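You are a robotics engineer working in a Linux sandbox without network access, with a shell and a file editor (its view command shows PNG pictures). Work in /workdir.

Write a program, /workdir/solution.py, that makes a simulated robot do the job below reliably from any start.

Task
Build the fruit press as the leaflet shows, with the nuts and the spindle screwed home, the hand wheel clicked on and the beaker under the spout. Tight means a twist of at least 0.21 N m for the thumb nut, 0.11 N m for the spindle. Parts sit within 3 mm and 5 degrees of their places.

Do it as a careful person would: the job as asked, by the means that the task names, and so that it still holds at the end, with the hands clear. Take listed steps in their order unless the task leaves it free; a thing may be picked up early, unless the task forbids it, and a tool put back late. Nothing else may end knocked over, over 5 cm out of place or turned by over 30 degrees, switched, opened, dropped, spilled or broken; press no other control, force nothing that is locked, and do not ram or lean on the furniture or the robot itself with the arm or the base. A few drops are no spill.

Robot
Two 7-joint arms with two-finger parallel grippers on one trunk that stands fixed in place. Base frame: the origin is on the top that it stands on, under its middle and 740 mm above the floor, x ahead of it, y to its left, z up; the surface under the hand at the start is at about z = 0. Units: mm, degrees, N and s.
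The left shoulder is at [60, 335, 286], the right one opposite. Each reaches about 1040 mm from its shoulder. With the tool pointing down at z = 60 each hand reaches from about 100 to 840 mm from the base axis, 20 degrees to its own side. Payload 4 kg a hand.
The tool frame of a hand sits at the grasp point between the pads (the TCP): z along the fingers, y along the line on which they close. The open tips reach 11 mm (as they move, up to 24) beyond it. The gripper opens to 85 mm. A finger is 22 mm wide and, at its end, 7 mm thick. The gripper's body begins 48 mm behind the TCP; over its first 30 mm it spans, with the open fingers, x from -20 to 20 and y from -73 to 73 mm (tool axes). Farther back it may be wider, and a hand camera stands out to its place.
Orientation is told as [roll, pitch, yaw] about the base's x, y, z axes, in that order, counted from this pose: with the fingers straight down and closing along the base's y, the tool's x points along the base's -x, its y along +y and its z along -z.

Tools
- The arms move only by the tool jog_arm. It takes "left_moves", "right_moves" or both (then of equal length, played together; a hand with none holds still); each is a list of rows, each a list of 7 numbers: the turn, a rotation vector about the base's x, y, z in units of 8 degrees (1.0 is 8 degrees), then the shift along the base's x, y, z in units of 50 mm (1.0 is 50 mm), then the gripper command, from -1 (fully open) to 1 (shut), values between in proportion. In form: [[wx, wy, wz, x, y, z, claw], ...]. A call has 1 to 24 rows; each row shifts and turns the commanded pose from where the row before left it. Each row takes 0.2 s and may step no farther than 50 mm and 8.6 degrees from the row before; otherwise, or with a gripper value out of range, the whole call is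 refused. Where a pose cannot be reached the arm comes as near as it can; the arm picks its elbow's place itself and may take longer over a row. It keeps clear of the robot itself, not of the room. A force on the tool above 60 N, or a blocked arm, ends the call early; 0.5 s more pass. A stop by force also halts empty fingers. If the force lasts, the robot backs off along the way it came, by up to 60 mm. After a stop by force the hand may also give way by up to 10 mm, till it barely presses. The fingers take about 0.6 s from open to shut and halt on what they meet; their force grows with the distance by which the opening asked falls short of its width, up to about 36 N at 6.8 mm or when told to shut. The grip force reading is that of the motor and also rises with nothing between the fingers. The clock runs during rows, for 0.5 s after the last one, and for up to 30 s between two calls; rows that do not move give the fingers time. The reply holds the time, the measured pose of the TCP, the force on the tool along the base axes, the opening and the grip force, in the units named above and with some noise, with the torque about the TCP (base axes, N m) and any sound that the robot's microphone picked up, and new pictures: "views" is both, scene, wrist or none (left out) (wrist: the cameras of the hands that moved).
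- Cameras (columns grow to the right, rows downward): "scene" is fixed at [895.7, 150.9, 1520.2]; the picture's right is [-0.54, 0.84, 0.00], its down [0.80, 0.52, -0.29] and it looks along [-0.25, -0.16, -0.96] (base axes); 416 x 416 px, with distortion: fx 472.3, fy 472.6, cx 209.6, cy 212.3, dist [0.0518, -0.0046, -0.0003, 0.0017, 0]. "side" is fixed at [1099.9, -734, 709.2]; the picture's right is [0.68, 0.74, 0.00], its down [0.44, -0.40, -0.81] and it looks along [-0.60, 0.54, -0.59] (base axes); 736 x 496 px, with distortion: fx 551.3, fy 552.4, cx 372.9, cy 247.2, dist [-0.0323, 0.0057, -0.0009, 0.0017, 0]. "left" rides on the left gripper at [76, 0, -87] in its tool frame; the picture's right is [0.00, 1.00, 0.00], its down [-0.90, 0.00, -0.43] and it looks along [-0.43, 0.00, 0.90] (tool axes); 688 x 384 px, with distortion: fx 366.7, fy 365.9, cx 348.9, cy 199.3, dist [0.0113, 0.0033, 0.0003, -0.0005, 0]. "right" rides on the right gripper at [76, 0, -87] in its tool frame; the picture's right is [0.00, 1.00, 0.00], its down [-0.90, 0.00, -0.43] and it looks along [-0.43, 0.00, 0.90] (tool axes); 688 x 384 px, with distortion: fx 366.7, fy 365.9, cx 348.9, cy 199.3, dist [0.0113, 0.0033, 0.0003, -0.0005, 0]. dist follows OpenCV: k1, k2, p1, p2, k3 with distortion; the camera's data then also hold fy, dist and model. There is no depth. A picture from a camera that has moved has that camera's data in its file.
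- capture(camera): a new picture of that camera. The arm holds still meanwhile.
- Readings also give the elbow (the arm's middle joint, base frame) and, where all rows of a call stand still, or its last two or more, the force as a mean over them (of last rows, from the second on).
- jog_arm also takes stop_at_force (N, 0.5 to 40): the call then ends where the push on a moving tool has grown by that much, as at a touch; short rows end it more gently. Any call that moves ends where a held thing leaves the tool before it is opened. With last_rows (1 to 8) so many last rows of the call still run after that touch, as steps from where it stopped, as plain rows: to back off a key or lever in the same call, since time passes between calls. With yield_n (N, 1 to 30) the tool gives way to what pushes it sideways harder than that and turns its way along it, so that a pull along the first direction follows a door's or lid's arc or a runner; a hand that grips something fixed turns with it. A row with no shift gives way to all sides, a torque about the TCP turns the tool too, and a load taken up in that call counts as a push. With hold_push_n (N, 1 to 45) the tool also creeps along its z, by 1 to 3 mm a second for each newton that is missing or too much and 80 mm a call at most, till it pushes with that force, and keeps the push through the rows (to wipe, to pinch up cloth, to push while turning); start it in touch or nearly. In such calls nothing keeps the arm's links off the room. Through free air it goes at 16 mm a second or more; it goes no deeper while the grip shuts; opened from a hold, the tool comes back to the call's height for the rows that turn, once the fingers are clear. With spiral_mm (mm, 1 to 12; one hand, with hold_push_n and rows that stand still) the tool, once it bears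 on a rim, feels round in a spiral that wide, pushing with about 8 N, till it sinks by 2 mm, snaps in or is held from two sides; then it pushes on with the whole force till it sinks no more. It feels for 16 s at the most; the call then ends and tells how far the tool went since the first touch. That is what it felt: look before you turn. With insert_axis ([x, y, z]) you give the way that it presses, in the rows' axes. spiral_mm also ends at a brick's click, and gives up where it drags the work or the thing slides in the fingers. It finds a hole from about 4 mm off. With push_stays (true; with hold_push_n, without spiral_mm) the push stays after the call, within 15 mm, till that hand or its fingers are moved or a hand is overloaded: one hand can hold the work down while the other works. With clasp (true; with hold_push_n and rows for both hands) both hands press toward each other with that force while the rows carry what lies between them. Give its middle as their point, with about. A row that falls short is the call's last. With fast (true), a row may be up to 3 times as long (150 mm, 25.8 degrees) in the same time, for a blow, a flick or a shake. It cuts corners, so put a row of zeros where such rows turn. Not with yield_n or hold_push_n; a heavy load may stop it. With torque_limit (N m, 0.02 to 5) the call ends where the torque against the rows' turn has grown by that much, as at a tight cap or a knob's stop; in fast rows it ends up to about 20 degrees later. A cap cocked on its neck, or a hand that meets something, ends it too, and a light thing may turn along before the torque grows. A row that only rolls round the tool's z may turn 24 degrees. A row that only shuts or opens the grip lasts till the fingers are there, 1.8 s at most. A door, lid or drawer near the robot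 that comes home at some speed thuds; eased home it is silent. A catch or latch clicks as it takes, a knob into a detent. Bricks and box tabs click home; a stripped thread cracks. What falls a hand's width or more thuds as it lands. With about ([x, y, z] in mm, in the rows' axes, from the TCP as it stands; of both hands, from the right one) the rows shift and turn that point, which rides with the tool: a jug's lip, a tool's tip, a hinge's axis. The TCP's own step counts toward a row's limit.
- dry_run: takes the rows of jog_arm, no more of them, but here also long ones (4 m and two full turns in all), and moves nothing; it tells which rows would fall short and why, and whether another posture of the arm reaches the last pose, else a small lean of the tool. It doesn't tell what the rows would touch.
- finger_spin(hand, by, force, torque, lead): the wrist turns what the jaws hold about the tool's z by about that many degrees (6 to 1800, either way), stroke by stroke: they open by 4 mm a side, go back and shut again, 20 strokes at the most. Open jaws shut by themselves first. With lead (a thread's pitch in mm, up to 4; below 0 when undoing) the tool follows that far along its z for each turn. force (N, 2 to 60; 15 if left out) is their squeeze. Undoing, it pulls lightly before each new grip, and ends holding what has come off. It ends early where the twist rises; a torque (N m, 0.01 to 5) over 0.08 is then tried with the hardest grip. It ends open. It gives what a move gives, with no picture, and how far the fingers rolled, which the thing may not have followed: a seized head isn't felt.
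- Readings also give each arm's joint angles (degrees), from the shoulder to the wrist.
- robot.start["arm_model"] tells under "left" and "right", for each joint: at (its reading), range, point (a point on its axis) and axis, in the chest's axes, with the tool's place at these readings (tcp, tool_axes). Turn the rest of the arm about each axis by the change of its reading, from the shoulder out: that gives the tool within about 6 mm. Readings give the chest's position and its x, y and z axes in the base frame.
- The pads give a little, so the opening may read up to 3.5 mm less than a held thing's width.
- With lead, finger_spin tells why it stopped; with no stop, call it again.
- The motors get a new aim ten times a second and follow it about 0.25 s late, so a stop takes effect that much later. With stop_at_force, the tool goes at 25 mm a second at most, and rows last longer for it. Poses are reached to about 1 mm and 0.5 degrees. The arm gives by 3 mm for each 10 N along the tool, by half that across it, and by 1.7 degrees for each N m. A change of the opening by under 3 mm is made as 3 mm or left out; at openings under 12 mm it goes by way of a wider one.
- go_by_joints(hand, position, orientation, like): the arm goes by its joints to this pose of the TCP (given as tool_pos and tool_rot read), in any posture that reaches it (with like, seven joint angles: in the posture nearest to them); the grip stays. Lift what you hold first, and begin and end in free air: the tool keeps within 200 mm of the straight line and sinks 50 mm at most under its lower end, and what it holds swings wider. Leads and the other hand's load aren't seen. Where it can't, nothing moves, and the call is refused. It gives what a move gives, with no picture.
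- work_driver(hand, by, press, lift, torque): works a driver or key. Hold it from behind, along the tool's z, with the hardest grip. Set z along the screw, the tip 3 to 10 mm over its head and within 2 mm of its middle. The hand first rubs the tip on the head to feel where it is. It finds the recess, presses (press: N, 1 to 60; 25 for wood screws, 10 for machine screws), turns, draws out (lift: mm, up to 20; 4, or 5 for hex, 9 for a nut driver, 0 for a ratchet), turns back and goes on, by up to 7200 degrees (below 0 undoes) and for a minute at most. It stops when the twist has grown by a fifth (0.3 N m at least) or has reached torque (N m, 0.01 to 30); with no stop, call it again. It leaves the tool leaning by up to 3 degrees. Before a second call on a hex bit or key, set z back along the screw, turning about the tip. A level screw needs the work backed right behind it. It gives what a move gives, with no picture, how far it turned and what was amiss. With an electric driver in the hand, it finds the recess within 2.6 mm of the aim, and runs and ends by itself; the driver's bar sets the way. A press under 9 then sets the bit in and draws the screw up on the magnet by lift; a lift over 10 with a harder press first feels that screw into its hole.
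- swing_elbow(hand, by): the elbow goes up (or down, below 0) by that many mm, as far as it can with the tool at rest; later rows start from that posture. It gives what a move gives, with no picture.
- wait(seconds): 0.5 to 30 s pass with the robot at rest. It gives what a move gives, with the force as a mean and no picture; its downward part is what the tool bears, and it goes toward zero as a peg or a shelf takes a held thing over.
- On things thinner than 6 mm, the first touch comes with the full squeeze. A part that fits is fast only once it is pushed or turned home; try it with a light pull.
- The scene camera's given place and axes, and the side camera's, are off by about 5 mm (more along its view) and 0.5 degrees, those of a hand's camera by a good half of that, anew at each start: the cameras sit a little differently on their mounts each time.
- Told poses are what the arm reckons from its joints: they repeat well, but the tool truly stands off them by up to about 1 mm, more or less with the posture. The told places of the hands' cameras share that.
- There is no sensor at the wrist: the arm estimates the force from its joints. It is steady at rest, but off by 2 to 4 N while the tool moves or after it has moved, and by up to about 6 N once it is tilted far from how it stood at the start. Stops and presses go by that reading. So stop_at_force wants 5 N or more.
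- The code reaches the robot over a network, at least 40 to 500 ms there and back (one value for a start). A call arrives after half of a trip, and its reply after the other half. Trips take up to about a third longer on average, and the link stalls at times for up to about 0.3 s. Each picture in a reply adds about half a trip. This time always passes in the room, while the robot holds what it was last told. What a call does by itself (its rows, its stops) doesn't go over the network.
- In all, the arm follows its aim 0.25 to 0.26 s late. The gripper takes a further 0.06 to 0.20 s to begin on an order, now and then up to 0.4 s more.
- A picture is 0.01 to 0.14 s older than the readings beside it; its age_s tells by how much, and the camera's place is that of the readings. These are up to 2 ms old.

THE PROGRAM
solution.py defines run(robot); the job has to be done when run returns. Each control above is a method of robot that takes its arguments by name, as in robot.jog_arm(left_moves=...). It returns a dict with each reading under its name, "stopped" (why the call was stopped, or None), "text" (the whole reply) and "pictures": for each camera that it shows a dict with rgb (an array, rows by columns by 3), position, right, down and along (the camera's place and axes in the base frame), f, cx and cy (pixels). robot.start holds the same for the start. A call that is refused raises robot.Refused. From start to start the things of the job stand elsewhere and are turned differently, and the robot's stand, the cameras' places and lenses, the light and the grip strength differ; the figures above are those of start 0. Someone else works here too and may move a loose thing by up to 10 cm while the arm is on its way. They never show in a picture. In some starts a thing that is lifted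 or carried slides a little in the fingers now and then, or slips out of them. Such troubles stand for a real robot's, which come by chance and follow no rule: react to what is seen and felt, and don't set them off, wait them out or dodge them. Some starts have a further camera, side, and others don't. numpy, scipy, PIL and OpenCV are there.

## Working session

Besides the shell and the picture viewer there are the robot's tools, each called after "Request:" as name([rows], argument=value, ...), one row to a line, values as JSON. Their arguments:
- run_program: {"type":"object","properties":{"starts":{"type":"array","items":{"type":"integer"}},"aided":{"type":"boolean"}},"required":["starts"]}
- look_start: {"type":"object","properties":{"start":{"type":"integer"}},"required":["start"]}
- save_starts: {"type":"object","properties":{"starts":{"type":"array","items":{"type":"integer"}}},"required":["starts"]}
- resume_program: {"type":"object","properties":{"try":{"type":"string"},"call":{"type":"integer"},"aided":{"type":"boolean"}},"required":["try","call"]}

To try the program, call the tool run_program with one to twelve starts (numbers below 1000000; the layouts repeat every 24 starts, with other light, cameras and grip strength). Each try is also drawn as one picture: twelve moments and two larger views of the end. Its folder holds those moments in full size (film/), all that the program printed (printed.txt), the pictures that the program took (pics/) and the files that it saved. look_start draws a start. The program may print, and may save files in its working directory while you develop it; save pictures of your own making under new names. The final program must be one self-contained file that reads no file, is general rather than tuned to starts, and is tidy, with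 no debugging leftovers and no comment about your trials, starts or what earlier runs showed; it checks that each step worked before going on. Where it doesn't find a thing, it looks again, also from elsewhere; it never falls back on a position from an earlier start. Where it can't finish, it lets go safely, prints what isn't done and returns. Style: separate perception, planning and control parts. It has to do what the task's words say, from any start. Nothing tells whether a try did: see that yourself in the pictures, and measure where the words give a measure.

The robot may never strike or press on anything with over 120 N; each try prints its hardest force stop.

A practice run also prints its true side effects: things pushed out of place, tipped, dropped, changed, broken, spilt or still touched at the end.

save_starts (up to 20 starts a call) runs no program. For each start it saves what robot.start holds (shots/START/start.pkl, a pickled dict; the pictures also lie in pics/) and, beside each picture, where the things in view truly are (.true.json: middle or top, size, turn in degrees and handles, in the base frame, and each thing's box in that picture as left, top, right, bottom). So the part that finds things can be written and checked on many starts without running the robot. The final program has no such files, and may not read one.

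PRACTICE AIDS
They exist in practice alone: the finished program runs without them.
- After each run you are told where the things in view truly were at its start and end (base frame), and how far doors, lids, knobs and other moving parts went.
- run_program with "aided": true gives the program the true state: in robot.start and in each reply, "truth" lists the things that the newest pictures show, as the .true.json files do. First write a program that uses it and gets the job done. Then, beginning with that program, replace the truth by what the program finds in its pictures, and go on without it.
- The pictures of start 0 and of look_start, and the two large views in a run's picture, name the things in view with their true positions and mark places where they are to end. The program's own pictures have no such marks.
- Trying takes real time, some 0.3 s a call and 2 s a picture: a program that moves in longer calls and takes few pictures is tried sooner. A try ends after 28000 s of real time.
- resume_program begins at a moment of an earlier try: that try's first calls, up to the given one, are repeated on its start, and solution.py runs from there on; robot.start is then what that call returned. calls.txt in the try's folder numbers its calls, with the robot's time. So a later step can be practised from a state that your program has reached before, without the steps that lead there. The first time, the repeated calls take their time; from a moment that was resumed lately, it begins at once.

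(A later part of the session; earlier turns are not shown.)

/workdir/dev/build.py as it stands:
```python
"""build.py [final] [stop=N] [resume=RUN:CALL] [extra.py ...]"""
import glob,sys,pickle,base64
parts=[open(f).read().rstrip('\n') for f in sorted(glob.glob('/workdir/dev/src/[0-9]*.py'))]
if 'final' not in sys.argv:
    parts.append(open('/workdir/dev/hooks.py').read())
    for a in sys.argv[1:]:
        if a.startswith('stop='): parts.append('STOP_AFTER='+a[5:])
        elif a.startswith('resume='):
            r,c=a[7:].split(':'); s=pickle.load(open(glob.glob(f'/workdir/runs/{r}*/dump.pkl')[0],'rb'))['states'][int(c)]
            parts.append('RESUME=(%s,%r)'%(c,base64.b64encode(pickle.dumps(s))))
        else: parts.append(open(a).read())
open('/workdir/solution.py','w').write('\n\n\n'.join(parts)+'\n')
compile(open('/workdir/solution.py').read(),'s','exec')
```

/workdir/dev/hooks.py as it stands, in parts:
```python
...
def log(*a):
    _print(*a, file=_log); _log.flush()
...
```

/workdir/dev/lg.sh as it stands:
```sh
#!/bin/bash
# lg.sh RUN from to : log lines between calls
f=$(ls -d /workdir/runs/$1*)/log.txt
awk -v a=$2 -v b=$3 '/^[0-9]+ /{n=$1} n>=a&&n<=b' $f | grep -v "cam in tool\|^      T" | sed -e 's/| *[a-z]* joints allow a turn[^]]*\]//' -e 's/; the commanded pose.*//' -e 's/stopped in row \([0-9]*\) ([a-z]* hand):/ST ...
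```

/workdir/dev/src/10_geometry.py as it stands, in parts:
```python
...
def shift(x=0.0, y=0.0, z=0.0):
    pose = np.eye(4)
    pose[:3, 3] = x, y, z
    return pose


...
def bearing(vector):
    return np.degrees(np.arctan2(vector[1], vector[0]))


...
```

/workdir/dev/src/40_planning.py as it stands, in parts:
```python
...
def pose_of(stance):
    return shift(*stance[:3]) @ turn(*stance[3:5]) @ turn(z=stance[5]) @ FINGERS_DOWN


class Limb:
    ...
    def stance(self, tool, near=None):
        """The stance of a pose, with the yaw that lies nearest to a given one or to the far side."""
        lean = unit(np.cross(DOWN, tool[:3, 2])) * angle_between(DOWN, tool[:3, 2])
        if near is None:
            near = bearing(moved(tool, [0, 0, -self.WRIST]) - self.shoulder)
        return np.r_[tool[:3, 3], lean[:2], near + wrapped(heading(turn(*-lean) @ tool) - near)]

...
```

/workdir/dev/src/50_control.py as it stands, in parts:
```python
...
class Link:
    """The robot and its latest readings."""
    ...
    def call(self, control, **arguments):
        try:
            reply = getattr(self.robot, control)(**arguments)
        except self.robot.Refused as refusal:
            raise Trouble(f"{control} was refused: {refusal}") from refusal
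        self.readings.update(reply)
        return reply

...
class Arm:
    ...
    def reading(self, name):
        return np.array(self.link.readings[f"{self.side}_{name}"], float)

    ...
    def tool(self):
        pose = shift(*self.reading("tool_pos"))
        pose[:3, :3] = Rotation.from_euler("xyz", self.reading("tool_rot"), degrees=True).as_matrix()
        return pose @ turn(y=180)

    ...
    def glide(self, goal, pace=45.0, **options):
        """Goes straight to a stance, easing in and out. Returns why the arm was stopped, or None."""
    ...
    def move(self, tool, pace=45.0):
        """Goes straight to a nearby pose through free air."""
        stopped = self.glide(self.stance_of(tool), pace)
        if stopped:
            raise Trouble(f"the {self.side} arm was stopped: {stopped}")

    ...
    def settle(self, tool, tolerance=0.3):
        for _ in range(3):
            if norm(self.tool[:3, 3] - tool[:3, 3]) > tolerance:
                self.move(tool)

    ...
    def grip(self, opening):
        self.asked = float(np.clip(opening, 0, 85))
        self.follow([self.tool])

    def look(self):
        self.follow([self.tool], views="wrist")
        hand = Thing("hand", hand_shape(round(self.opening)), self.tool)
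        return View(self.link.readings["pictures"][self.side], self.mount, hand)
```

```bash
cd /workdir/dev; ./lg.sh 007_start3 346 491 230 | grep -v "jog1  p"; cat /workdir/runs/007_start3/printed.txt | tail -40
```

```text
347 t594 l jog4  p[556.9,236.2,276.1] r[0.1,-15.6,91.5] F[3.1,-0.1,-2.9] w31.9 j7=60 
351 t601 l jog18 {stop_at_force: 7} p[556.3,236.2,242.0] r[-0.2,-15.8,91.2] F[2.2,0.6,-0.5] w31.9 j7=58 STOP18 force
## placed beam True 0.2
353 t604 l jog3  p[556.3,235.5,272.2] r[-0.6,-15.6,91.3] F[0.6,-0.4,-0.8] w45.6 j7=60 
354 t606 l jog5  p[556.3,235.5,390.2] r[-0.4,-15.6,91.2] F[2.2,-0.9,0.1] w45.6 j7=67 
355 t606 l jog1 {views: wrist} p[556.1,235.5,389.8] r[-0.4,-15.7,91.2] F[2.1,-0.4,0.6] w45.6 j7=66 
   fit#114 v355 beamx1 sup 0.88 ext 190 d[0.5 0.2 0. ] [ 0.2 -0.2  0.5] -> [556.2 240.9 212.1] -178.6
==== step 12 nut at call 355
## PLAN nut left 0.0 30 0.0
356 t611 l jog18  p[674.8,430.6,390.2] r[0.9,7.9,-165.1] F[1.1,-0.2,1.9] w61.7 j7=-5 
357 t614 l jog9  p[673.4,431.2,98.4] r[0.0,0.3,-164.8] F[2.2,0.4,1.3] w61.7 j7=-6 
358 t614 l jog1 {views: wrist} p[673.9,431.3,98.1] r[0.0,0.3,-164.8] F[2.9,1.0,1.6] w61.7 j7=-6 
   fit#115 v358 nutx1 sup 0.37 ext 80 d[-0.9  1.1 -0.4] [0. 0. 0.] -> [673.1 431.8  -0.4] 15.0
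359 t616 l jog4  p[673.3,432.2,52.1] r[-0.4,-0.2,-165.3] F[2.6,-0.2,1.3] w41.5 j7=-5 
363 t621 l jog7 {stop_at_force: 9} p[673.3,431.8,28.3] r[0.1,0.0,-165.1] F[1.7,0.2,2.5] w41.5 j7=-5 
## grip nut 29.4
365 t624 l jog4  p[673.3,431.7,59.2] r[0.0,0.1,-165.1] F[2.1,0.3,1.0] w29.4 j7=-5 
366 t626 l jog8  p[672.9,431.7,305.4] r[0.0,0.0,-165.0] F[1.6,-0.6,0.4] w29.4 j7=-5 
367 t629 l jog9  p[558.4,138.2,306.0] r[-0.1,-0.1,165.5] F[2.7,1.2,-1.5] w29.4 j7=-9 
368 t630 l jog1 {views: wrist} p[558.8,138.7,305.9] r[0.0,-0.1,165.5] F[2.6,1.2,-1.5] w29.4 j7=-9 
   fit#116 v368 nutx1 sup 0.57 ext 69 d[-1.9  0.4  5.1] [ 0.  -0.8 -0. ] -> [556.9 138.8 271.9] -14.4
   fit#117 v368 basex13 sup 0.64 ext 1149 d[-0.6  0.3 -0. ] [ 0.  0. -0.] -> [556.1 241.4  -2.9] 0.8
370 t634 l jog4  p[559.8,138.9,279.8] r[-0.3,1.0,166.0] F[1.6,1.5,1.6] w29.4 j7=-10 
374 t639 l jog9 {stop_at_force: 7} p[558.6,140.1,271.2] r[0.3,0.8,165.4] F[1.4,-1.4,1.1] w29.4 j7=-10 STOP9 force
## placed nut True 5.1
375 t702 l fin0 {hand: left,by: 1800,lead: 1.25,torque: 0.3} p[558.3,140.4,268.2] r[-1.0,-0.6,-34.4] F[1.2,-0.3,2.2] w44.3 j7=173 
      | fingers rolled: 920.0 | strokes: 6
376 t774 l fin0 {hand: left,by: 1800,lead: 1.25,torque: 0.3} p[558.9,139.8,265.5] r[-0.4,-0.1,-34.3] F[1.0,0.6,0.0] w44.0 j7=173 
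      | fingers rolled: 900.0 | strokes: 6
377 t823 l fin0 {hand: left,by: 1800,lead: 1.25,torque: 0.3} p[559.6,139.6,264.7] r[0.5,0.6,129.2] F[0.8,0.5,0.4] w44.0 j7=26 the twist at the wrist rose to the torque asked for
      | fingers rolled: 373.0 | strokes: 5 | stopped: the twist at the wrist rose to the torque asked for
379 t825 l jog3  p[559.0,139.8,295.0] r[0.5,0.7,129.2] F[2.0,-1.2,0.1] w41.2 j7=26 
380 t827 l jog4  p[559.4,139.9,330.5] r[0.5,0.6,129.2] F[4.0,-0.2,0.2] w41.2 j7=27 
381 t828 l jog1 {views: wrist} p[559.3,139.9,331.0] r[0.5,0.6,129.2] F[3.9,-0.1,0.1] w41.2 j7=27 
   fit#118 v381 nutx1 sup 0.62 ext 77 d[ 0.3  0.8 -3.4] [0.  0.3 0. ] -> [558.  140.2 228.7] -14.2
==== step 13 nut at call 381
## PLAN nut left 0.0 30 0.0
382 t831 l jog11  p[628.5,483.9,330.5] r[0.0,0.0,-165.3] F[1.7,1.0,1.0] w62.0 j7=2 
383 t833 l jog8  p[629.6,482.7,98.4] r[0.0,-0.2,-164.8] F[1.5,0.9,1.3] w62.0 j7=3 
384 t834 l jog1 {views: wrist} p[629.6,482.7,99.3] r[-0.1,-0.2,-164.8] F[1.5,0.8,1.2] w62.0 j7=3 
   fit#119 v384 nutx1 sup 0.41 ext 79 d[-0.1  0.7 -0.4] [0. 0. 0.] -> [628.7 484.1  -0.4] 15.0
385 t836 l jog4  p[628.3,484.3,52.0] r[0.3,0.1,-164.8] F[0.2,1.3,0.8] w41.9 j7=4 
388 t839 l jog6 {stop_at_force: 9} p[628.8,484.4,28.7] r[0.4,0.0,-165.1] F[2.1,1.0,2.6] w41.9 j7=4 
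## grip nut 29.1
391 t843 l jog4  p[629.4,484.7,58.7] r[-0.3,0.0,-164.6] F[1.4,-0.7,-1.8] w29.1 j7=3 
392 t846 l jog8  p[628.2,484.2,306.6] r[-0.3,-0.1,-164.5] F[1.0,-0.8,-1.5] w29.1 j7=2 
393 t847 l jog6  p[555.0,343.3,306.0] r[-0.2,-0.1,-179.2] F[0.9,2.0,0.2] w29.1 j7=1 
394 t848 l jog1 {views: wrist} p[555.3,343.6,305.7] r[-0.1,-0.1,-179.2] F[0.9,2.0,0.1] w29.1 j7=1 
   fit#120 v394 nutx1 sup 0.54 ext 68 d[-1.2  0.4  4.6] [ 0.  -1.2 -0. ] -> [553.9 343.2 271.9] 0.4
   fit#121 v394 basex14 sup 0.64 ext 1215 d[ 0.  -0.3  0.2] [0.  0.  0.1] -> [556.1 241.   -2.7] 1.0
396 t852 l jog4  p[555.3,343.1,279.5] r[-0.6,1.0,-178.8] F[3.4,1.1,1.9] w29.1 j7=0 
398 t855 l jog9 {stop_at_force: 7} p[554.2,343.7,271.7] r[0.0,1.3,-178.8] F[1.1,0.5,1.6] w29.1 j7=1 STOP8 force
## placed nut True 5.5
399 t918 l fin0 {hand: left,by: 1800,lead: 1.25,torque: 0.3} p[554.8,344.1,269.5] r[-0.6,-0.9,-19.3] F[2.3,-0.3,0.1] w44.0 j7=176 
      | fingers rolled: 920.0 | strokes: 6
400 t991 l fin0 {hand: left,by: 1800,lead: 1.25,torque: 0.3} p[554.8,344.1,267.0] r[-1.3,-0.2,-19.6] F[2.2,1.0,1.4] w44.0 j7=175 
      | fingers rolled: 900.0 | strokes: 6
401 t1031 l fin0 {hand: left,by: 1800,lead: 1.25,torque: 0.3} p[554.5,343.3,266.1] r[-0.1,1.0,40.1] F[3.0,0.8,1.3] w44.3 j7=125 the twist at the wrist rose to the torque asked for
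      | fingers rolled: 321.0 | strokes: 4 | stopped: the twist at the wrist rose to the torque asked for
403 t1033 l jog3  p[554.1,342.5,296.8] r[-0.2,0.9,40.1] F[3.1,0.8,-0.2] w41.2 j7=126 
404 t1035 l jog4  p[554.5,343.3,330.9] r[-0.1,1.0,40.1] F[2.1,0.2,0.6] w41.2 j7=127 
405 t1036 l jog1 {views: wrist} p[554.5,343.4,330.4] r[-0.1,1.0,40.1] F[2.2,0.3,0.6] w41.2 j7=126 
   fit#122 v405 nutx1 sup 0.62 ext 78 d[ 1.1  0.8 -1.8] [-0.  -0.7 -0. ] -> [555.7 343.8 230.5] 1.0
==== step 14 spindle at call 405
## PLAN spindle left 0.56 28 0.0
406 t1041 l jog20  p[535.8,561.8,170.9] r[0.3,-0.1,-175.1] F[1.9,-0.7,1.4] w60.5 j7=20 
407 t1042 l jog4  p[531.2,597.5,145.4] r[-0.1,0.0,-152.6] F[1.7,-1.0,0.6] w60.5 j7=4 
408 t1043 l jog1 {views: wrist} p[531.3,597.2,145.8] r[-0.1,0.0,-152.7] F[1.6,-1.2,0.7] w60.5 j7=4 
   fit#123 v408 blockx2 sup 0.63 ext 204 d[ 1.   0.2 -1. ] [0. 0. 0.] -> [531.8 598.4  -1. ] 72.7
   fit#124 v408 spindlex1 sup 0.51 ext 72 d[ 0.2  0.  -0. ] [ 0.   0.1 -0. ] -> [532.  598.5   3. ] 27.7
409 t1045 l jog4  p[531.8,598.3,119.1] r[-0.1,0.0,-152.2] F[2.5,0.9,2.0] w40.3 j7=4 
413 t1050 l jog12 {stop_at_force: 9} p[531.7,597.3,72.7] r[-0.1,0.0,-152.3] F[1.5,1.6,2.1] w40.3 j7=4 
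## grip spindle 27.9
418 t1056 l jog7  p[531.7,599.3,130.2] r[0.2,0.2,-152.3] F[1.0,0.7,0.1] w27.9 j7=4 
419 t1059 l jog8  p[531.5,598.8,360.1] r[0.2,0.2,-152.3] F[3.2,-1.1,-1.5] w27.9 j7=4 
420 t1061 l jog10  p[555.9,240.2,360.2] r[0.0,0.1,165.8] F[1.7,1.7,-2.0] w27.9 j7=0 
421 t1063 l jog4  p[556.3,242.8,335.3] r[0.0,0.0,165.9] F[1.9,0.5,0.2] w27.9 j7=0 
422 t1064 l jog1 {views: wrist} p[556.4,242.6,335.7] r[0.0,0.1,165.9] F[1.8,0.5,0.2] w27.9 j7=0 
   fit#125 v422 spindlex1 sup 0.69 ext 76 d[-0.4  0.3  3.1] [-0.1 -2.1 -0. ] -> [553.9 242.8 261.3] -14.1
   fit#126 v422 basex15 sup 0.63 ext 1214 d[0.6 0.3 0.4] [ 0.   0.  -0.1] -> [556.8 241.4  -2.3] 0.8
424 t1068 l jog4  p[556.2,241.6,311.2] r[0.0,2.1,165.9] F[2.8,-0.1,-1.6] w27.9 j7=0 
428 t1072 l jog8 {stop_at_force: 8} p[556.1,241.3,302.3] r[0.0,2.1,165.9] F[1.9,1.5,-0.5] w27.9 j7=0 STOP4 force
429 t1076 l jog20 {stop_at_force: 7} p[555.6,241.3,274.5] r[0.1,2.3,165.8] F[-3.5,0.5,-0.3] w27.9 j7=0 STOP16 force
## placed spindle True 10.4
430 t1140 l fin0 {hand: left,by: 1800,lead: 3.0,torque: 0.17} p[556.3,241.1,270.8] r[0.4,-2.5,-34.3] F[2.4,-0.4,-0.2] w41.5 j7=175 
      | fingers rolled: 920.0 | strokes: 6
431 t1212 l fin0 {hand: left,by: 1800,lead: 3.0,torque: 0.17} p[555.4,241.5,267.5] r[-0.5,-2.5,-35.0] F[0.9,0.0,0.5] w41.9 j7=176 
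      | fingers rolled: 900.0 | strokes: 6
432 t1252 l fin0 {hand: left,by: 1800,lead: 3.0,torque: 0.17} p[555.7,241.0,266.2] r[-2.1,0.8,59.3] F[2.9,1.1,0.0] w41.9 j7=96 the twist at the wrist rose to the torque asked for
      | fingers rolled: 322.0 | strokes: 4 | stopped: the twist at the wrist rose to the torque asked for
434 t1254 l jog3  p[555.4,240.8,296.5] r[-2.1,0.8,59.3] F[0.8,0.4,-0.9] w39.1 j7=96 
435 t1256 l jog4  p[555.4,240.5,330.7] r[-2.1,0.7,59.2] F[1.9,1.8,-1.5] w39.1 j7=97 
436 t1257 l jog1 {views: wrist} p[555.6,240.7,330.4] r[-2.1,0.8,59.3] F[2.0,1.9,-1.5] w39.1 j7=97 
   fit#127 v436 spindlex1 sup 0.58 ext 65 d[-0.4 -0.7  0.1] [ 0.7 -0.1 -0. ] -> [556.4 241.3 189.8] -14.2
==== step 15 wheel at call 436
## PLAN wheel left 0.02 52.6 0.0
437 t1262 l jog20  p[649.1,563.7,330.4] r[0.4,5.7,-157.7] F[0.5,-0.2,-0.3] w85.2 j7=-1 
438 t1263 l jog3  p[657.4,597.5,330.9] r[1.4,5.6,-142.6] F[3.1,0.5,1.7] w85.2 j7=-13 
439 t1265 l jog8  p[657.3,596.5,98.2] r[0.0,0.2,-142.8] F[3.1,0.9,-1.0] w85.2 j7=-14 
440 t1266 l jog1 {views: wrist} p[657.2,596.4,97.9] r[0.0,0.2,-142.8] F[3.0,1.4,-1.3] w85.2 j7=-14 
   fit#128 v440 wheelx1 sup 0.36 ext 115 d[ 1.2  0.4 -0.8] [0.  0.  0.1] -> [658.3 598.1  -0.8] 37.5
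441 t1268 l jog4  p[658.2,598.8,53.4] r[0.0,0.2,-142.8] F[2.8,-0.3,0.9] w69.1 j7=-14 
445 t1273 l jog7 {stop_at_force: 9} p[659.1,598.2,26.2] r[0.2,-0.1,-142.4] F[2.5,0.4,-0.1] w69.1 j7=-14 
## grip wheel 57.4
450 t1278 l jog4  p[658.7,598.8,57.9] r[-0.2,0.4,-142.7] F[1.3,1.3,-1.9] w57.4 j7=-14 
451 t1282 l jog9  p[658.3,598.2,346.9] r[1.5,8.0,-142.5] F[0.0,-0.3,-1.0] w57.4 j7=-13 
452 t1285 l jog12  p[557.5,241.3,348.5] r[0.1,0.4,150.5] F[1.7,1.0,-0.6] w57.4 j7=13 
453 t1286 l jog1 {views: wrist} p[557.5,241.7,348.1] r[0.1,0.4,150.6] F[1.7,0.9,-0.5] w57.4 j7=13 
   fit#129 v453 wheelx1 sup 0.39 ext 94 d[-0.2  0.6  0.8] [ 0.1  3.  -0.1] -> [557.5 241.  318.3] -29.2
   fit#130 v453 basex16 sup 0.63 ext 1148 d[-0.2 -0.1  0.1] [0.  0.  0.1] -> [556.6 241.3  -2.2] 0.9
454 t1290 l jog4  p[557.7,240.5,343.9] r[-0.6,-2.8,150.6] F[2.8,1.5,-0.3] w57.4 j7=12 
455 t1291 l jog4  p[558.0,241.4,307.3] r[-0.1,-2.7,150.6] F[2.4,-0.3,-0.1] w57.4 j7=12 
457 t1295 l jog11 {stop_at_force: 25} p[557.5,240.8,291.4] r[0.0,-2.4,150.5] F[-1.0,0.1,9.1] w57.4 j7=12 
## placed wheel False 2.8
459 t1297 l jog3  p[557.8,241.0,317.4] r[0.1,-2.8,150.6] F[2.4,0.9,-0.4] w68.8 j7=13 
460 t1299 l jog4  p[558.2,241.3,356.6] r[0.1,-2.8,150.5] F[1.2,-0.1,-0.2] w68.8 j7=13 
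461 t1300 l jog1 {views: wrist} p[558.2,241.5,356.5] r[0.1,-2.9,150.6] F[1.2,-0.2,-0.1] w68.8 j7=13 
   fit#131 v461 wheelx1 sup 0.65 ext 116 d[ 0.5 -0.3 -1.7] [ 0.2 -0.3  0. ] -> [557.  240.8 257.1] -29.1
==== step 16 beaker at call 461
## PLAN beaker left 5.11 45.5 0.8666666666666667
462 t1307 l jog20  p[734.7,361.3,357.6] r[14.2,-12.1,-91.5] F[0.6,0.5,0.5] w77.5 j7=-82 
463 t1310 l jog8  p[734.4,361.5,117.2] r[0.0,-13.2,-90.0] F[1.3,1.0,2.2] w77.5 j7=-78 
464 t1310 l jog1 {views: wrist} p[734.2,361.5,117.1] r[0.0,-13.2,-90.0] F[1.4,0.8,1.9] w77.5 j7=-78 
   fit#132 v464 beakerx1 sup 0.84 ext 139 d[ 0.5 -2.3 -0.5] [0. 0. 0.] -> [737.1 355.4  -0.5] 90.0
465 t1312 l jog4  p[736.7,361.5,74.7] r[0.0,-12.8,-90.1] F[3.2,1.9,0.5] w57.7 j7=-77 
469 t1317 l jog8 {stop_at_force: 9} p[737.4,362.3,46.9] r[-0.2,-13.2,-89.5] F[2.3,0.3,1.8] w57.7 j7=-76 
## grip beaker 44.3
474 t1322 l jog4  p[736.8,362.8,77.5] r[0.2,-13.3,-90.1] F[2.0,0.3,1.2] w44.3 j7=-76 
475 t1324 l jog4  p[737.5,362.6,155.7] r[0.2,-13.3,-90.1] F[3.1,0.0,0.6] w44.3 j7=-79 
476 t1328 l jog16  p[693.3,243.4,154.5] r[0.7,-9.5,-179.0] F[3.4,1.0,-1.0] w44.3 j7=-9 
477 t1330 l jog4  p[695.3,243.1,81.3] r[0.1,-13.0,-179.3] F[2.1,-0.1,-0.5] w44.3 j7=-8 
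478 t1330 l jog1 {views: wrist} p[695.2,243.2,81.6] r[0.1,-13.0,-179.3] F[2.2,-0.1,-0.4] w44.3 j7=-8 
   fit#133 v478 beakerx1 sup 0.78 ext 116 d[-0.9  0.4  2.6] [ 0.1 -0.8  0. ] -> [686.3 242.7  31.6] 0.7
   fit#134 v478 basex17 sup 0.84 ext 186 d[-1.1  0.4  0.6] [0.  0.  0.2] -> [555.4 241.5  -1.6] 1.1
480 t1333 l jog4  p[695.3,244.4,61.9] r[0.2,-12.4,-179.0] F[2.1,1.4,1.1] w44.3 j7=-8 
481 t1335 l jog7 {stop_at_force: 8} p[670.8,244.2,62.9] r[0.2,-12.3,-179.0] F[4.3,1.0,0.2] w44.3 j7=-10 
485 t1339 l jog4 {stop_at_force: 7} p[671.6,244.1,59.6] r[0.6,-12.8,-179.1] F[2.3,1.1,5.4] w44.3 j7=-10 
## placed beaker False 1.1
487 t1343 l jog5  p[700.9,244.9,85.9] r[0.7,-12.8,-179.1] F[2.1,1.6,1.8] w58.0 j7=-9 
488 t1344 l jog4  p[701.6,244.9,126.8] r[1.1,-8.7,-179.1] F[1.3,1.7,0.7] w58.0 j7=-9 
489 t1345 l jog1 {views: wrist} p[701.5,244.8,126.7] r[1.1,-8.7,-179.1] F[1.5,1.5,0.4] w58.0 j7=-9 
   fit#135 v489 beakerx1 sup 0.74 ext 144 d[1.4 0.1 2.3] [0.1 1.5 0. ] -> [663.2 243.7  10.7] 1.1
490 t1348 l jog9  p[701.9,244.9,399.8] r[4.5,12.7,-178.6] F[2.9,1.5,-1.3] w58.0 j7=-9 
491 t1351 l jog11  p[388.6,455.5,399.3] r[0.1,0.1,-179.9] F[3.0,0.7,0.8] w58.0 j7=21 
built 17 calls 491 real 1518 cpu 103
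```

```bash
cd /workdir/dev; cat > ex6.py <<'EOF'
def run(robot):
    link = Link(robot); arm = Arm(link, 'left'); arm.asked = 0
    def row(z=0, wz=0, claw=1, **k):
        return link.call('jog_arm', left_moves=[[0, 0, wz / 8, 0, 0, z / 50, claw]] + [[0, 0, 0, 0, 0, 0, claw]] * 3, **k)
    log('push')
    for i in range(9):
        r = row(-1.2)
        if r['left_contact_force'][2] > 38: break
    log('back')
    for i in range(12):
        r = row(1.5)
        if r['left_contact_force'][2] < -6: break
    row(-2)
    arm.grip(75); arm.move(shift(z=70) @ arm.tool, 15); arm.look()
    for (x, y), top in (((559.0, 139.7), 1.3), ((554.6, 343.4), 0.0)):
        arm.asked = 45
        st = np.r_[x, y, 365, 0, 0, -60]
        arm.glide(st); st[2] = 285; arm.glide(st); arm.settle(pose_of(st)); st[2] = 265.5; arm.glide(st, 5); arm.settle(pose_of(st))
        arm.grip(0)
        log('nut', top)
        for i in range(24):
            r = row(0, -1.5 if top else 1.5)
            if abs(r['left_wrist_torque'][2]) > 1.3: break
        arm.grip(45); st[2] = 365; st[5] = arm.stance[5]; arm.glide(st, 15)
    arm.look()
_call2 = Link.call
def _hook2(self, control, **kw):
    r = _call2(self, control, **kw)
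    log('      TQ', r.get('left_wrist_torque'), r.get('left_grasp_force'))
    return r
Link.call = _hook2
EOF
python3 build.py ex6.py; sed -n 455,459p /workdir/runs/007_start3/calls.txt | cut -c1-200
```

```text
455 1291.0 s jog_arm
456 1291.8 s jog_arm
457 1294.7 s jog_arm
458 1296.1 s jog_arm
459 1297.4 s jog_arm
```

Request:
resume_program(try="007_start3", call=457)

```text
start 3: the program ran to its end; ended at 1427 s after 93 calls; force stops 0; side effects: none; picture: runs/010_start3/film.png
truly, at the start (base frame, mm): fruit press base middle [586.0, 242.0, 123.0], turned 91.0 degrees; stave middle [726.0, -104.0, 57.0], turned -95.0 degrees; stave middle [730.0, -52.0, 57.0], turned -95.0 degrees; stave middle [735.0, 0.0, 57.0], turned -95.0 degrees; stave middle [739.0, 52.0, 57.0], turned -95.0 degrees; stave middle [670.0, -99.0, 57.0], turned -95.0 degrees; stave middle [674.0, -47.0, 57.0], turned -95.0 degrees; stave middle [679.0, 5.0, 57.0], turned -95.0 degrees; stave middle [683.0, 57.0, 57.0], turned -95.0 degrees; black hoop middle [495.0, 447.0, 8.0], turned 89.0 degrees; brass hoop middle [481.0, 41.0, 8.0], turned 90.0 degrees; plunger middle [429.0, -110.0, 51.0], turned 103.0 degrees; cross beam middle [749.0, 542.0, 10.0], turned 87.0 degrees; juice beaker middle [737.0, 355.0, 24.0], turned 88.0 degrees; thumb nut middle [674.0, 433.0, 12.0], turned 106.0 degrees; thumb nut middle [630.0, 485.0, 12.0], turned 93.0 degrees
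truly, at the end (base frame, mm): fruit press base middle [587.0, 242.0, 123.0], turned 91.0 degrees; stave middle [558.0, 191.0, 127.0], turned -179.0 degrees; stave middle [556.0, 293.0, 127.0], turned 1.0 degrees; stave middle [608.0, 243.0, 127.0], turned -89.0 degrees; stave middle [522.0, 205.0, 127.0], turned 136.0 degrees; stave middle [506.0, 241.0, 127.0], turned 91.0 degrees; stave middle [592.0, 278.0, 127.0], turned -44.0 degrees; stave middle [594.0, 206.0, 127.0], turned -134.0 degrees; stave middle [520.0, 278.0, 127.0], turned 46.0 degrees; black hoop middle [557.0, 242.0, 118.0], turned 92.0 degrees; brass hoop middle [557.0, 242.0, 162.0], turned 92.0 degrees; plunger middle [555.0, 243.0, 141.0], turned 133.0 degrees; cross beam middle [557.0, 241.0, 225.0], turned 91.0 degrees; juice beaker middle [737.0, 355.0, 24.0], turned 88.0 degrees; thumb nut middle [559.0, 140.0, 247.0], turned 48.0 degrees; thumb nut middle [555.0, 344.0, 247.0], turned 95.0 degrees
```

```bash
cd /workdir/dev; grep -v "cam in\|^      T \[" /workdir/runs/010_start3/log.txt | sed -e 's/| *[a-z]* joints allow a turn[^]]*\]//' | grep -v '^ *$' | awk '/TQ/{printf " %s\n",$0; next}{printf "%s",$0}' | sed 's/, /,/g; s/   */ /g' | cut -c1-230
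```

```text
push1 t1296 l jog4 p[557.4,240.7,291.4] r[0.0,-2.3,150.5] F[-1.5,0.2,10.8] w57.4 j7=12 TQ [0.02,0.23,0.02] 35.8
2 t1298 l jog4 p[557.4,240.7,291.3] r[-0.1,-2.3,150.5] F[-2.1,0.2,12.5] w57.4 j7=12 TQ [0.04,0.2,0.02] 35.5
3 t1299 l jog4 p[557.3,240.7,291.1] r[-0.2,-2.2,150.5] F[-2.6,0.4,14.0] w57.4 j7=12 TQ [0.06,0.2,0.02] 35.8
4 t1300 l jog4 p[557.2,240.7,290.4] r[-0.3,-2.2,150.6] F[-2.2,1.7,14.9] w57.4 j7=12 TQ [0.03,0.22,0.0] 35.8
5 t1302 l jog4 p[557.3,240.7,290.4] r[-0.2,-2.1,150.5] F[-3.4,0.8,16.9] w57.4 j7=12 TQ [0.0,0.24,0.0] 35.6
6 t1303 l jog4 p[557.3,240.7,290.3] r[-0.2,-2.2,150.5] F[-3.6,1.0,18.6] w57.4 j7=12 TQ [0.0,0.28,0.0] 36.2
7 t1305 l jog4 p[557.3,240.7,290.2] r[-0.2,-2.2,150.5] F[-3.9,0.9,20.2] w57.4 j7=12 TQ [0.02,0.32,0.0] 35.8
8 t1306 l jog4 p[557.1,240.7,289.6] r[-0.2,-2.1,150.6] F[-5.2,1.2,22.0] w57.4 j7=12 | heard: snap TQ [-0.01,0.19,0.03] 35.4
9 t1308 l jog4 p[556.9,240.8,289.6] r[-0.3,-2.0,150.6] F[-5.5,1.4,23.8] w57.4 j7=12 TQ [-0.02,0.2,0.06] 35.4
back10 t1309 l jog4 p[557.0,240.8,289.6] r[-0.3,-2.2,150.7] F[-7.0,1.8,22.6] w57.4 j7=12 TQ [0.0,0.18,0.07] 36.0
11 t1310 l jog4 p[557.0,240.8,289.6] r[-0.3,-2.2,150.7] F[-6.3,1.4,19.5] w57.4 j7=12 TQ [0.02,0.15,0.08] 35.3
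12 t1312 l jog4 p[557.0,240.8,289.6] r[-0.3,-2.3,150.7] F[-5.8,1.3,18.0] w57.4 j7=12 TQ [0.03,0.15,0.08] 35.8
13 t1313 l jog4 p[557.0,240.8,289.6] r[-0.3,-2.3,150.7] F[-5.1,1.0,14.9] w57.4 j7=12 TQ [0.04,0.1,0.1] 35.6
14 t1315 l jog4 p[557.0,240.8,289.6] r[-0.2,-2.4,150.7] F[-4.5,0.7,13.1] w57.4 j7=12 TQ [0.05,0.11,0.1] 35.5
15 t1316 l jog4 p[557.0,240.8,289.6] r[-0.2,-2.5,150.7] F[-3.9,0.4,10.3] w57.4 j7=12 TQ [0.06,0.08,0.09] 35.5
16 t1318 l jog4 p[557.0,240.8,289.6] r[-0.2,-2.5,150.7] F[-3.5,0.3,8.6] w57.4 j7=12 TQ [0.05,0.05,0.09] 36.0
17 t1319 l jog4 p[557.1,240.8,289.6] r[-0.2,-2.6,150.7] F[-2.8,0.1,5.4] w57.4 j7=12 TQ [0.06,0.03,0.09] 35.2
18 t1320 l jog4 p[557.1,240.8,289.6] r[-0.2,-2.6,150.7] F[-2.4,-0.2,3.6] w57.4 j7=12 TQ [0.08,0.01,0.1] 35.3
19 t1322 l jog4 p[557.1,240.8,289.6] r[-0.3,-2.7,150.7] F[-1.8,-0.5,0.5] w57.4 j7=12 TQ [0.11,-0.03,0.09] 35.5
20 t1323 l jog4 p[557.1,240.8,289.6] r[-0.3,-2.8,150.7] F[-1.5,-0.6,-1.0] w57.4 j7=12 TQ [0.14,-0.05,0.09] 35.0
21 t1325 l jog4 p[557.1,240.8,289.6] r[-0.3,-2.8,150.7] F[-0.9,-1.0,-4.5] w57.4 j7=12 TQ [0.16,-0.08,0.09] 35.6
22 t1326 l jog4 p[557.0,240.8,289.6] r[-0.4,-2.8,150.7] F[-1.7,-0.8,-1.3] w57.4 j7=12 TQ [0.2,-0.06,0.09] 35.7
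23 t1328 l jog1 p[557.0,240.9,289.6] r[-0.5,-2.8,150.7] F[1.3,1.1,3.6] w75.6 j7=12 TQ [0.05,0.11,-0.13] 0.0
24 t1330 l jog7 p[557.8,240.8,362.0] r[0.0,-2.7,150.6] F[2.4,0.2,-1.9] w75.6 j7=13 TQ [0.23,0.31,-0.18] 0.1
25 t1331 l jog1 {'views': 'wrist'} p[557.9,240.9,361.8] r[0.0,-2.8,150.7] F[2.3,0.2,-2.0] w75.6 j7=13 TQ [0.22,0.29,-0.17] 0.0
26 t1333 l jog7 p[558.6,139.5,365.3] r[-0.3,0.1,119.8] F[2.8,1.0,1.1] w45.0 j7=31 TQ [0.14,0.39,-0.07] 0.1
27 t1334 l jog4 p[559.1,140.4,284.6] r[0.2,0.1,120.0] F[2.1,2.7,2.4] w45.0 j7=30 TQ [-0.21,0.29,-0.12] 0.1
28 t1335 l jog1 p[559.0,140.4,284.6] r[0.2,0.1,119.9] F[2.0,3.1,2.3] w45.0 j7=30 TQ [-0.29,0.27,-0.13] 0.0
29 t1336 l jog1 p[559.5,138.9,285.9] r[-0.3,-0.2,120.4] F[2.2,1.9,0.8] w45.0 j7=29 TQ [-0.1,0.31,-0.07] 0.0
30 t1337 l jog1 p[558.4,139.4,284.8] r[0.2,0.1,119.9] F[3.0,0.9,2.4] w45.0 j7=30 TQ [0.03,0.42,-0.08] 0.1
31 t1338 l jog4 p[559.3,140.2,265.4] r[-0.2,-0.2,119.9] F[1.7,0.2,1.6] w45.0 j7=30 TQ [0.14,0.16,-0.06] 0.2
32 t1339 l jog1 p[558.8,139.7,265.7] r[0.2,0.1,119.9] F[1.9,0.4,0.8] w45.0 j7=30 TQ [0.18,0.31,-0.14] 0.1
33 t1340 l jog1 p[559.3,139.9,265.8] r[0.1,0.1,119.9] F[2.5,-0.4,1.0] w30.1 j7=30 TQ [0.17,0.27,-0.02] 35.8
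nut 1.334 t1342 l jog4 p[559.2,139.9,265.8] r[0.1,0.0,118.8] F[1.7,-0.3,1.4] w30.1 j7=31 TQ [0.17,0.32,0.12] 35.6
35 t1343 l jog4 p[559.2,139.9,265.8] r[0.0,0.0,117.5] F[0.6,0.7,2.9] w30.1 j7=32 TQ [0.28,0.12,-0.03] 35.4
36 t1345 l jog4 p[559.2,139.9,265.8] r[0.0,0.0,115.9] F[1.7,0.7,2.3] w29.4 j7=33 TQ [0.01,0.19,0.1] 35.5
37 t1346 l jog4 p[559.2,139.9,265.8] r[-0.1,0.0,114.5] F[0.7,1.3,3.8] w29.4 j7=35 TQ [0.08,0.1,-0.06] 36.0
38 t1348 l jog4 p[559.2,139.9,265.8] r[-0.1,0.0,113.0] F[1.5,0.8,2.1] w29.4 j7=36 TQ [0.0,0.01,0.08] 35.8
39 t1349 l jog4 p[559.2,139.8,265.7] r[-0.1,0.0,111.1] F[1.9,1.0,2.5] w29.4 j7=38 TQ [-0.07,0.11,-0.07] 35.9
40 t1350 l jog4 p[559.2,140.0,265.7] r[0.2,0.3,109.6] F[2.3,1.8,2.6] w29.4 j7=39 TQ [-0.09,0.4,-0.06] 35.7
41 t1352 l jog4 p[559.2,139.9,265.7] r[0.1,0.3,108.2] F[2.1,1.2,1.7] w29.4 j7=40 TQ [0.1,0.34,-0.06] 35.5
42 t1353 l jog4 p[559.2,139.9,265.7] r[0.1,0.2,106.9] F[1.3,0.9,2.6] w29.1 j7=42 TQ [0.21,0.28,0.08] 35.2
43 t1355 l jog4 p[559.2,140.0,265.7] r[0.1,0.2,105.4] F[1.7,0.2,0.2] w29.1 j7=43 TQ [0.06,-0.01,0.25] 35.9
44 t1356 l jog4 p[559.2,140.0,265.7] r[0.0,0.2,104.2] F[1.0,0.1,0.4] w29.4 j7=44 TQ [0.22,-0.17,0.2] 35.5
45 t1358 l jog4 p[559.2,140.0,265.7] r[0.0,0.2,102.5] F[0.3,1.9,1.7] w29.4 j7=46 TQ [-0.04,-0.04,0.21] 35.3
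46 t1359 l jog4 p[559.2,140.1,265.7] r[0.0,0.2,101.3] F[1.9,1.6,0.6] w29.4 j7=47 TQ [-0.16,0.3,0.25] 35.5
47 t1360 l jog4 p[559.2,140.0,265.7] r[0.0,0.2,99.7] F[1.2,1.9,0.9] w29.4 j7=48 TQ [-0.1,-0.06,0.22] 36.5
48 t1362 l jog4 p[559.2,140.1,265.6] r[0.0,0.2,97.9] F[0.3,2.7,1.3] w29.4 j7=50 TQ [-0.13,-0.05,0.13] 36.0
49 t1363 l jog4 p[559.2,140.1,265.6] r[0.0,0.2,96.7] F[1.3,1.3,1.0] w29.4 j7=51 TQ [-0.08,-0.1,0.19] 35.9
50 t1365 l jog4 p[559.2,140.2,265.5] r[0.0,0.2,94.8] F[1.5,2.0,2.1] w30.1 j7=52 TQ [-0.06,0.4,0.09] 35.4
51 t1366 l jog4 p[559.2,140.2,265.5] r[0.2,0.0,93.5] F[3.1,3.3,0.8] w30.1 j7=54 TQ [-0.04,0.23,0.16] 35.8
52 t1368 l jog4 p[559.2,139.9,265.5] r[0.1,0.0,91.8] F[1.2,0.5,1.0] w30.1 j7=55 TQ [-0.02,-0.01,0.03] 36.1
53 t1369 l jog4 p[559.2,140.0,265.5] r[0.1,0.0,90.5] F[-0.2,0.9,1.2] w29.4 j7=56 TQ [0.06,-0.17,-0.06] 35.7
54 t1370 l jog4 p[559.2,140.0,265.4] r[0.0,-0.1,89.0] F[1.3,1.2,0.9] w29.4 j7=58 TQ [-0.05,0.12,-0.04] 35.2
55 t1372 l jog4 p[559.2,140.0,265.4] r[0.0,-0.1,87.5] F[1.3,1.0,1.2] w29.4 j7=59 TQ [-0.02,0.06,0.02] 36.3
56 t1373 l jog4 p[559.2,140.0,265.4] r[0.0,-0.1,85.6] F[1.1,2.7,1.4] w29.4 j7=61 TQ [-0.06,0.06,-0.14] 36.3
57 t1375 l jog4 p[559.2,139.9,265.4] r[0.0,-0.1,84.1] F[1.0,2.3,1.2] w29.4 j7=62 TQ [-0.08,-0.07,-0.08] 36.0
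58 t1376 l jog1 p[559.2,139.9,265.3] r[0.1,-0.1,84.1] F[1.7,2.1,0.2] w45.3 j7=62 TQ [0.04,0.17,-0.18] 0.1
59 t1378 l jog9 p[558.8,139.6,365.1] r[0.0,-0.1,84.1] F[3.1,0.5,0.9] w45.3 j7=65 TQ [0.11,0.44,-0.21] 0.0
60 t1380 l jog7 p[554.6,343.8,364.8] r[0.1,0.5,120.1] F[2.7,0.9,-0.8] w45.3 j7=54 TQ [0.03,0.32,-0.12] 0.1
61 t1382 l jog4 p[554.5,343.7,284.8] r[0.0,0.0,120.1] F[2.9,1.5,1.8] w45.3 j7=52 TQ [0.07,0.43,-0.06] 0.1
62 t1383 l jog1 p[554.7,343.4,285.6] r[-0.1,0.1,120.0] F[2.7,1.4,1.7] w45.3 j7=52 TQ [0.1,0.44,-0.06] 0.2
63 t1384 l jog1 p[554.4,342.7,284.7] r[0.2,-0.3,119.5] F[1.5,1.7,1.1] w45.3 j7=53 TQ [0.03,0.26,-0.08] 0.0
64 t1384 l jog1 p[554.5,343.9,285.1] r[-0.1,0.1,120.1] F[1.3,0.7,-0.1] w45.3 j7=52 TQ [0.18,0.25,-0.06] 0.1
65 t1386 l jog4 p[554.6,343.2,265.6] r[-0.1,0.0,120.0] F[1.2,1.7,-0.8] w45.3 j7=52 TQ [-0.08,0.19,-0.01] 0.0
66 t1388 l jog1 p[555.0,343.6,265.7] r[-0.1,0.1,120.0] F[3.3,2.2,-0.9] w29.4 j7=52 TQ [-0.19,0.37,0.04] 35.9
nut 0.067 t1389 l jog4 p[555.0,343.6,265.7] r[-0.2,0.0,121.2] F[3.3,4.8,1.3] w29.4 j7=51 TQ [-0.2,0.42,-0.23] 35.6
68 t1390 l jog4 p[555.0,343.5,265.7] r[-0.2,0.0,122.9] F[3.2,3.2,0.3] w29.4 j7=49 TQ [-0.32,0.25,-0.08] 35.4
69 t1392 l jog4 p[555.0,343.6,265.7] r[-0.2,0.0,124.3] F[1.5,2.6,0.6] w29.4 j7=48 TQ [-0.14,0.05,-0.19] 36.1
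70 t1393 l jog4 p[555.0,343.5,265.7] r[-0.2,0.0,126.0] F[3.5,3.8,0.8] w29.4 j7=47 TQ [-0.19,0.07,-0.08] 36.1
71 t1395 l jog4 p[555.0,343.6,265.7] r[-0.2,0.0,127.5] F[0.9,1.7,0.8] w29.4 j7=45 TQ [-0.05,0.01,-0.18] 35.6
72 t1396 l jog4 p[555.0,343.6,265.7] r[-0.1,0.0,128.9] F[1.9,2.0,2.2] w29.4 j7=44 TQ [-0.15,0.37,-0.2] 35.2
73 t1398 l jog4 p[555.0,343.5,265.7] r[-0.2,0.0,130.3] F[2.8,2.0,0.9] w29.4 j7=43 TQ [-0.12,0.27,-0.1] 36.0
74 t1399 l jog4 p[555.0,343.5,265.7] r[-0.2,0.0,131.9] F[3.5,4.3,1.0] w29.4 j7=41 TQ [-0.13,0.43,-0.15] 36.5
75 t1400 l jog4 p[555.0,343.5,265.7] r[-0.2,-0.1,133.4] F[1.8,1.8,1.1] w29.4 j7=40 TQ [0.01,0.37,-0.19] 34.8
76 t1402 l jog4 p[555.0,343.5,265.7] r[-0.2,-0.1,134.9] F[3.1,2.6,0.4] w29.4 j7=39 TQ [0.12,0.31,-0.2] 35.8
77 t1403 l jog4 p[555.0,343.5,265.7] r[-0.2,-0.1,136.5] F[2.7,1.1,0.6] w29.4 j7=37 TQ [0.17,0.45,-0.2] 35.9
78 t1405 l jog4 p[555.0,343.5,265.7] r[-0.2,-0.1,138.0] F[4.5,2.4,0.7] w29.4 j7=36 TQ [0.15,0.51,-0.16] 36.0
79 t1406 l jog4 p[555.0,343.5,265.7] r[-0.2,-0.1,139.8] F[2.3,0.5,1.3] w29.4 j7=34 TQ [0.24,0.32,-0.13] 36.3
80 t1408 l jog4 p[555.0,343.5,265.7] r[-0.2,-0.1,140.9] F[3.9,2.1,1.0] w29.4 j7=33 TQ [0.15,0.34,-0.12] 35.9
81 t1409 l jog4 p[555.0,343.5,265.7] r[-0.2,-0.1,142.4] F[2.0,1.1,1.6] w29.4 j7=32 TQ [0.07,0.22,-0.02] 35.9
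82 t1410 l jog4 p[555.0,343.5,265.7] r[-0.2,-0.1,143.9] F[3.2,2.8,2.0] w29.4 j7=30 TQ [-0.03,0.23,-0.06] 36.1
83 t1412 l jog4 p[555.0,343.5,265.7] r[-0.2,-0.1,145.7] F[2.9,1.0,2.0] w29.4 j7=29 TQ [0.14,0.31,-0.2] 36.8
84 t1413 l jog4 p[555.0,343.5,265.7] r[-0.2,-0.1,147.0] F[4.2,3.3,1.8] w29.4 j7=28 TQ [0.02,0.33,-0.19] 35.6
85 t1415 l jog4 p[555.0,343.5,265.7] r[-0.2,-0.1,148.8] F[4.0,4.0,1.4] w29.4 j7=26 TQ [-0.18,0.25,-0.13] 36.0
86 t1416 l jog4 p[555.0,343.5,265.7] r[-0.2,-0.1,150.2] F[3.8,2.9,0.7] w29.4 j7=25 TQ [0.02,0.23,-0.09] 35.5
87 t1418 l jog4 p[555.0,343.5,265.7] r[-0.2,0.0,151.7] F[4.5,3.7,0.2] w29.4 j7=23 TQ [-0.07,0.38,-0.18] 36.1
88 t1419 l jog4 p[555.0,343.5,265.7] r[-0.2,0.0,153.2] F[4.2,4.4,0.0] w29.4 j7=22 TQ [-0.2,0.36,-0.08] 35.6
89 t1421 l jog4 p[555.0,343.5,265.7] r[-0.3,0.0,154.7] F[4.5,5.0,0.2] w29.4 j7=21 TQ [-0.18,0.36,-0.09] 35.9
90 t1422 l jog4 p[555.0,343.5,265.7] r[-0.3,0.0,156.1] F[4.7,5.1,0.4] w29.4 j7=19 TQ [-0.15,0.37,-0.03] 35.8
91 t1423 l jog1 p[554.9,343.4,265.6] r[-0.1,0.0,156.1] F[2.9,1.4,0.7] w45.3 j7=19 TQ [0.09,0.42,-0.01] 0.1
92 t1426 l jog9 p[555.1,343.2,364.9] r[-0.1,0.0,156.1] F[1.3,1.9,-0.7] w45.3 j7=21 TQ [0.07,0.25,0.0] 0.1
93 t1426 l jog1 {'views': 'wrist'} p[555.1,343.2,364.7] r[-0.1,-0.1,156.1] F[1.3,2.0,-0.6] w45.3 j7=21 TQ [0.07,0.26,0.0] 0.0
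```

```bash
cd /workdir/dev; cat > ex6.py <<'EOF'
def run(robot):
    link = Link(robot); arm = Arm(link, 'left'); arm.asked = 0
    def row(z=0, wz=0, claw=1, n=3, **k):
        return link.call('jog_arm', left_moves=[[0, 0, wz / 8, 0, 0, z / 50, claw]] + [[0, 0, 0, 0, 0, 0, claw]] * n, **k)
    def tr():
        r = row(0, 0, 1 - 2 * arm.asked / 85, 0, views='wrist')
        log('   TRUTH', [(t['centre'], t.get('yaw')) for t in r.get('truth', []) if 'nut' in t['name']])
    row(0, n=11, hold_push_n=30); row(0)
    arm.grip(75); arm.move(shift(z=70) @ arm.tool, 15); tr()
    for (x, y), top in (((559.0, 139.7), 1), ((554.6, 343.4), 0.0)):
        arm.asked = 45
        st = np.r_[x, y, 365, 0, 0, 0]
        arm.yaw = bearing(arm.tool[:3, 3] - arm.limb.shoulder) - arm.reading('joint angles')[6]
        arm.glide(st); st[2] = 285; arm.glide(st); st[2] = 265.5; arm.glide(st, 5)
        tr()
        if top:
            for tq in (0.3, 0.3, 0.45, 0.45, 0.7, 1.2):
                link.call('finger_spin', hand='left', by=90, lead=1.25, torque=tq); tr()
        else:
            for i in range(3):
                link.call('finger_spin', hand='left', by=-30, force=40); tr()
            for tq in (0.1, 0.15, 0.21, 0.3, 0.45):
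                link.call('finger_spin', hand='left', by=300, lead=1.25, torque=tq); tr()
        arm.yaw = bearing(arm.tool[:3, 3] - arm.limb.shoulder) - arm.reading('joint angles')[6]
        arm.grip(45); st[2] = 365; st[5] = arm.stance[5]; arm.glide(st, 15)
_call2 = Link.call
def _hook2(self, control, **kw):
    r = _call2(self, control, **kw)
    log('      TQ', r.get('left_wrist_torque'), r.get('left_grasp_force'))
    return r
Link.call = _hook2
EOF
python3 build.py ex6.py
```

```text
(no output)
```

Request:
resume_program(try="007_start3", call=457, aided=true)

```text
start 3: the program ran to its end; ended at 1490 s after 46 calls; force stops 0; side effects: none; picture: runs/011_start3/film.png
truly, at the start (base frame, mm): fruit press base middle [586.0, 242.0, 123.0], turned 91.0 degrees; stave middle [726.0, -104.0, 57.0], turned -95.0 degrees; stave middle [730.0, -52.0, 57.0], turned -95.0 degrees; stave middle [735.0, 0.0, 57.0], turned -95.0 degrees; stave middle [739.0, 52.0, 57.0], turned -95.0 degrees; stave middle [670.0, -99.0, 57.0], turned -95.0 degrees; stave middle [674.0, -47.0, 57.0], turned -95.0 degrees; stave middle [679.0, 5.0, 57.0], turned -95.0 degrees; stave middle [683.0, 57.0, 57.0], turned -95.0 degrees; black hoop middle [495.0, 447.0, 8.0], turned 89.0 degrees; brass hoop middle [481.0, 41.0, 8.0], turned 90.0 degrees; plunger middle [429.0, -110.0, 51.0], turned 103.0 degrees; cross beam middle [749.0, 542.0, 10.0], turned 87.0 degrees; juice beaker middle [737.0, 355.0, 24.0], turned 88.0 degrees; thumb nut middle [674.0, 433.0, 12.0], turned 106.0 degrees; thumb nut middle [630.0, 485.0, 12.0], turned 93.0 degrees
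truly, at the end (base frame, mm): fruit press base middle [587.0, 242.0, 123.0], turned 91.0 degrees; stave middle [558.0, 191.0, 127.0], turned -179.0 degrees; stave middle [556.0, 293.0, 127.0], turned 1.0 degrees; stave middle [608.0, 243.0, 127.0], turned -89.0 degrees; stave middle [522.0, 205.0, 127.0], turned 136.0 degrees; stave middle [506.0, 241.0, 127.0], turned 91.0 degrees; stave middle [592.0, 278.0, 127.0], turned -44.0 degrees; stave middle [594.0, 206.0, 127.0], turned -134.0 degrees; black hoop middle [557.0, 242.0, 118.0], turned 92.0 degrees; brass hoop middle [557.0, 242.0, 162.0], turned 92.0 degrees; plunger middle [555.0, 243.0, 141.0], turned 133.0 degrees; cross beam middle [556.0, 241.0, 225.0], turned 91.0 degrees; juice beaker middle [737.0, 355.0, 24.0], turned 88.0 degrees; thumb nut middle [559.0, 140.0, 247.0], turned 48.0 degrees; thumb nut middle [555.0, 344.0, 247.0], turned 54.0 degrees; spindle middle [556.0, 241.0, 234.0], turned 29.0 degrees
```

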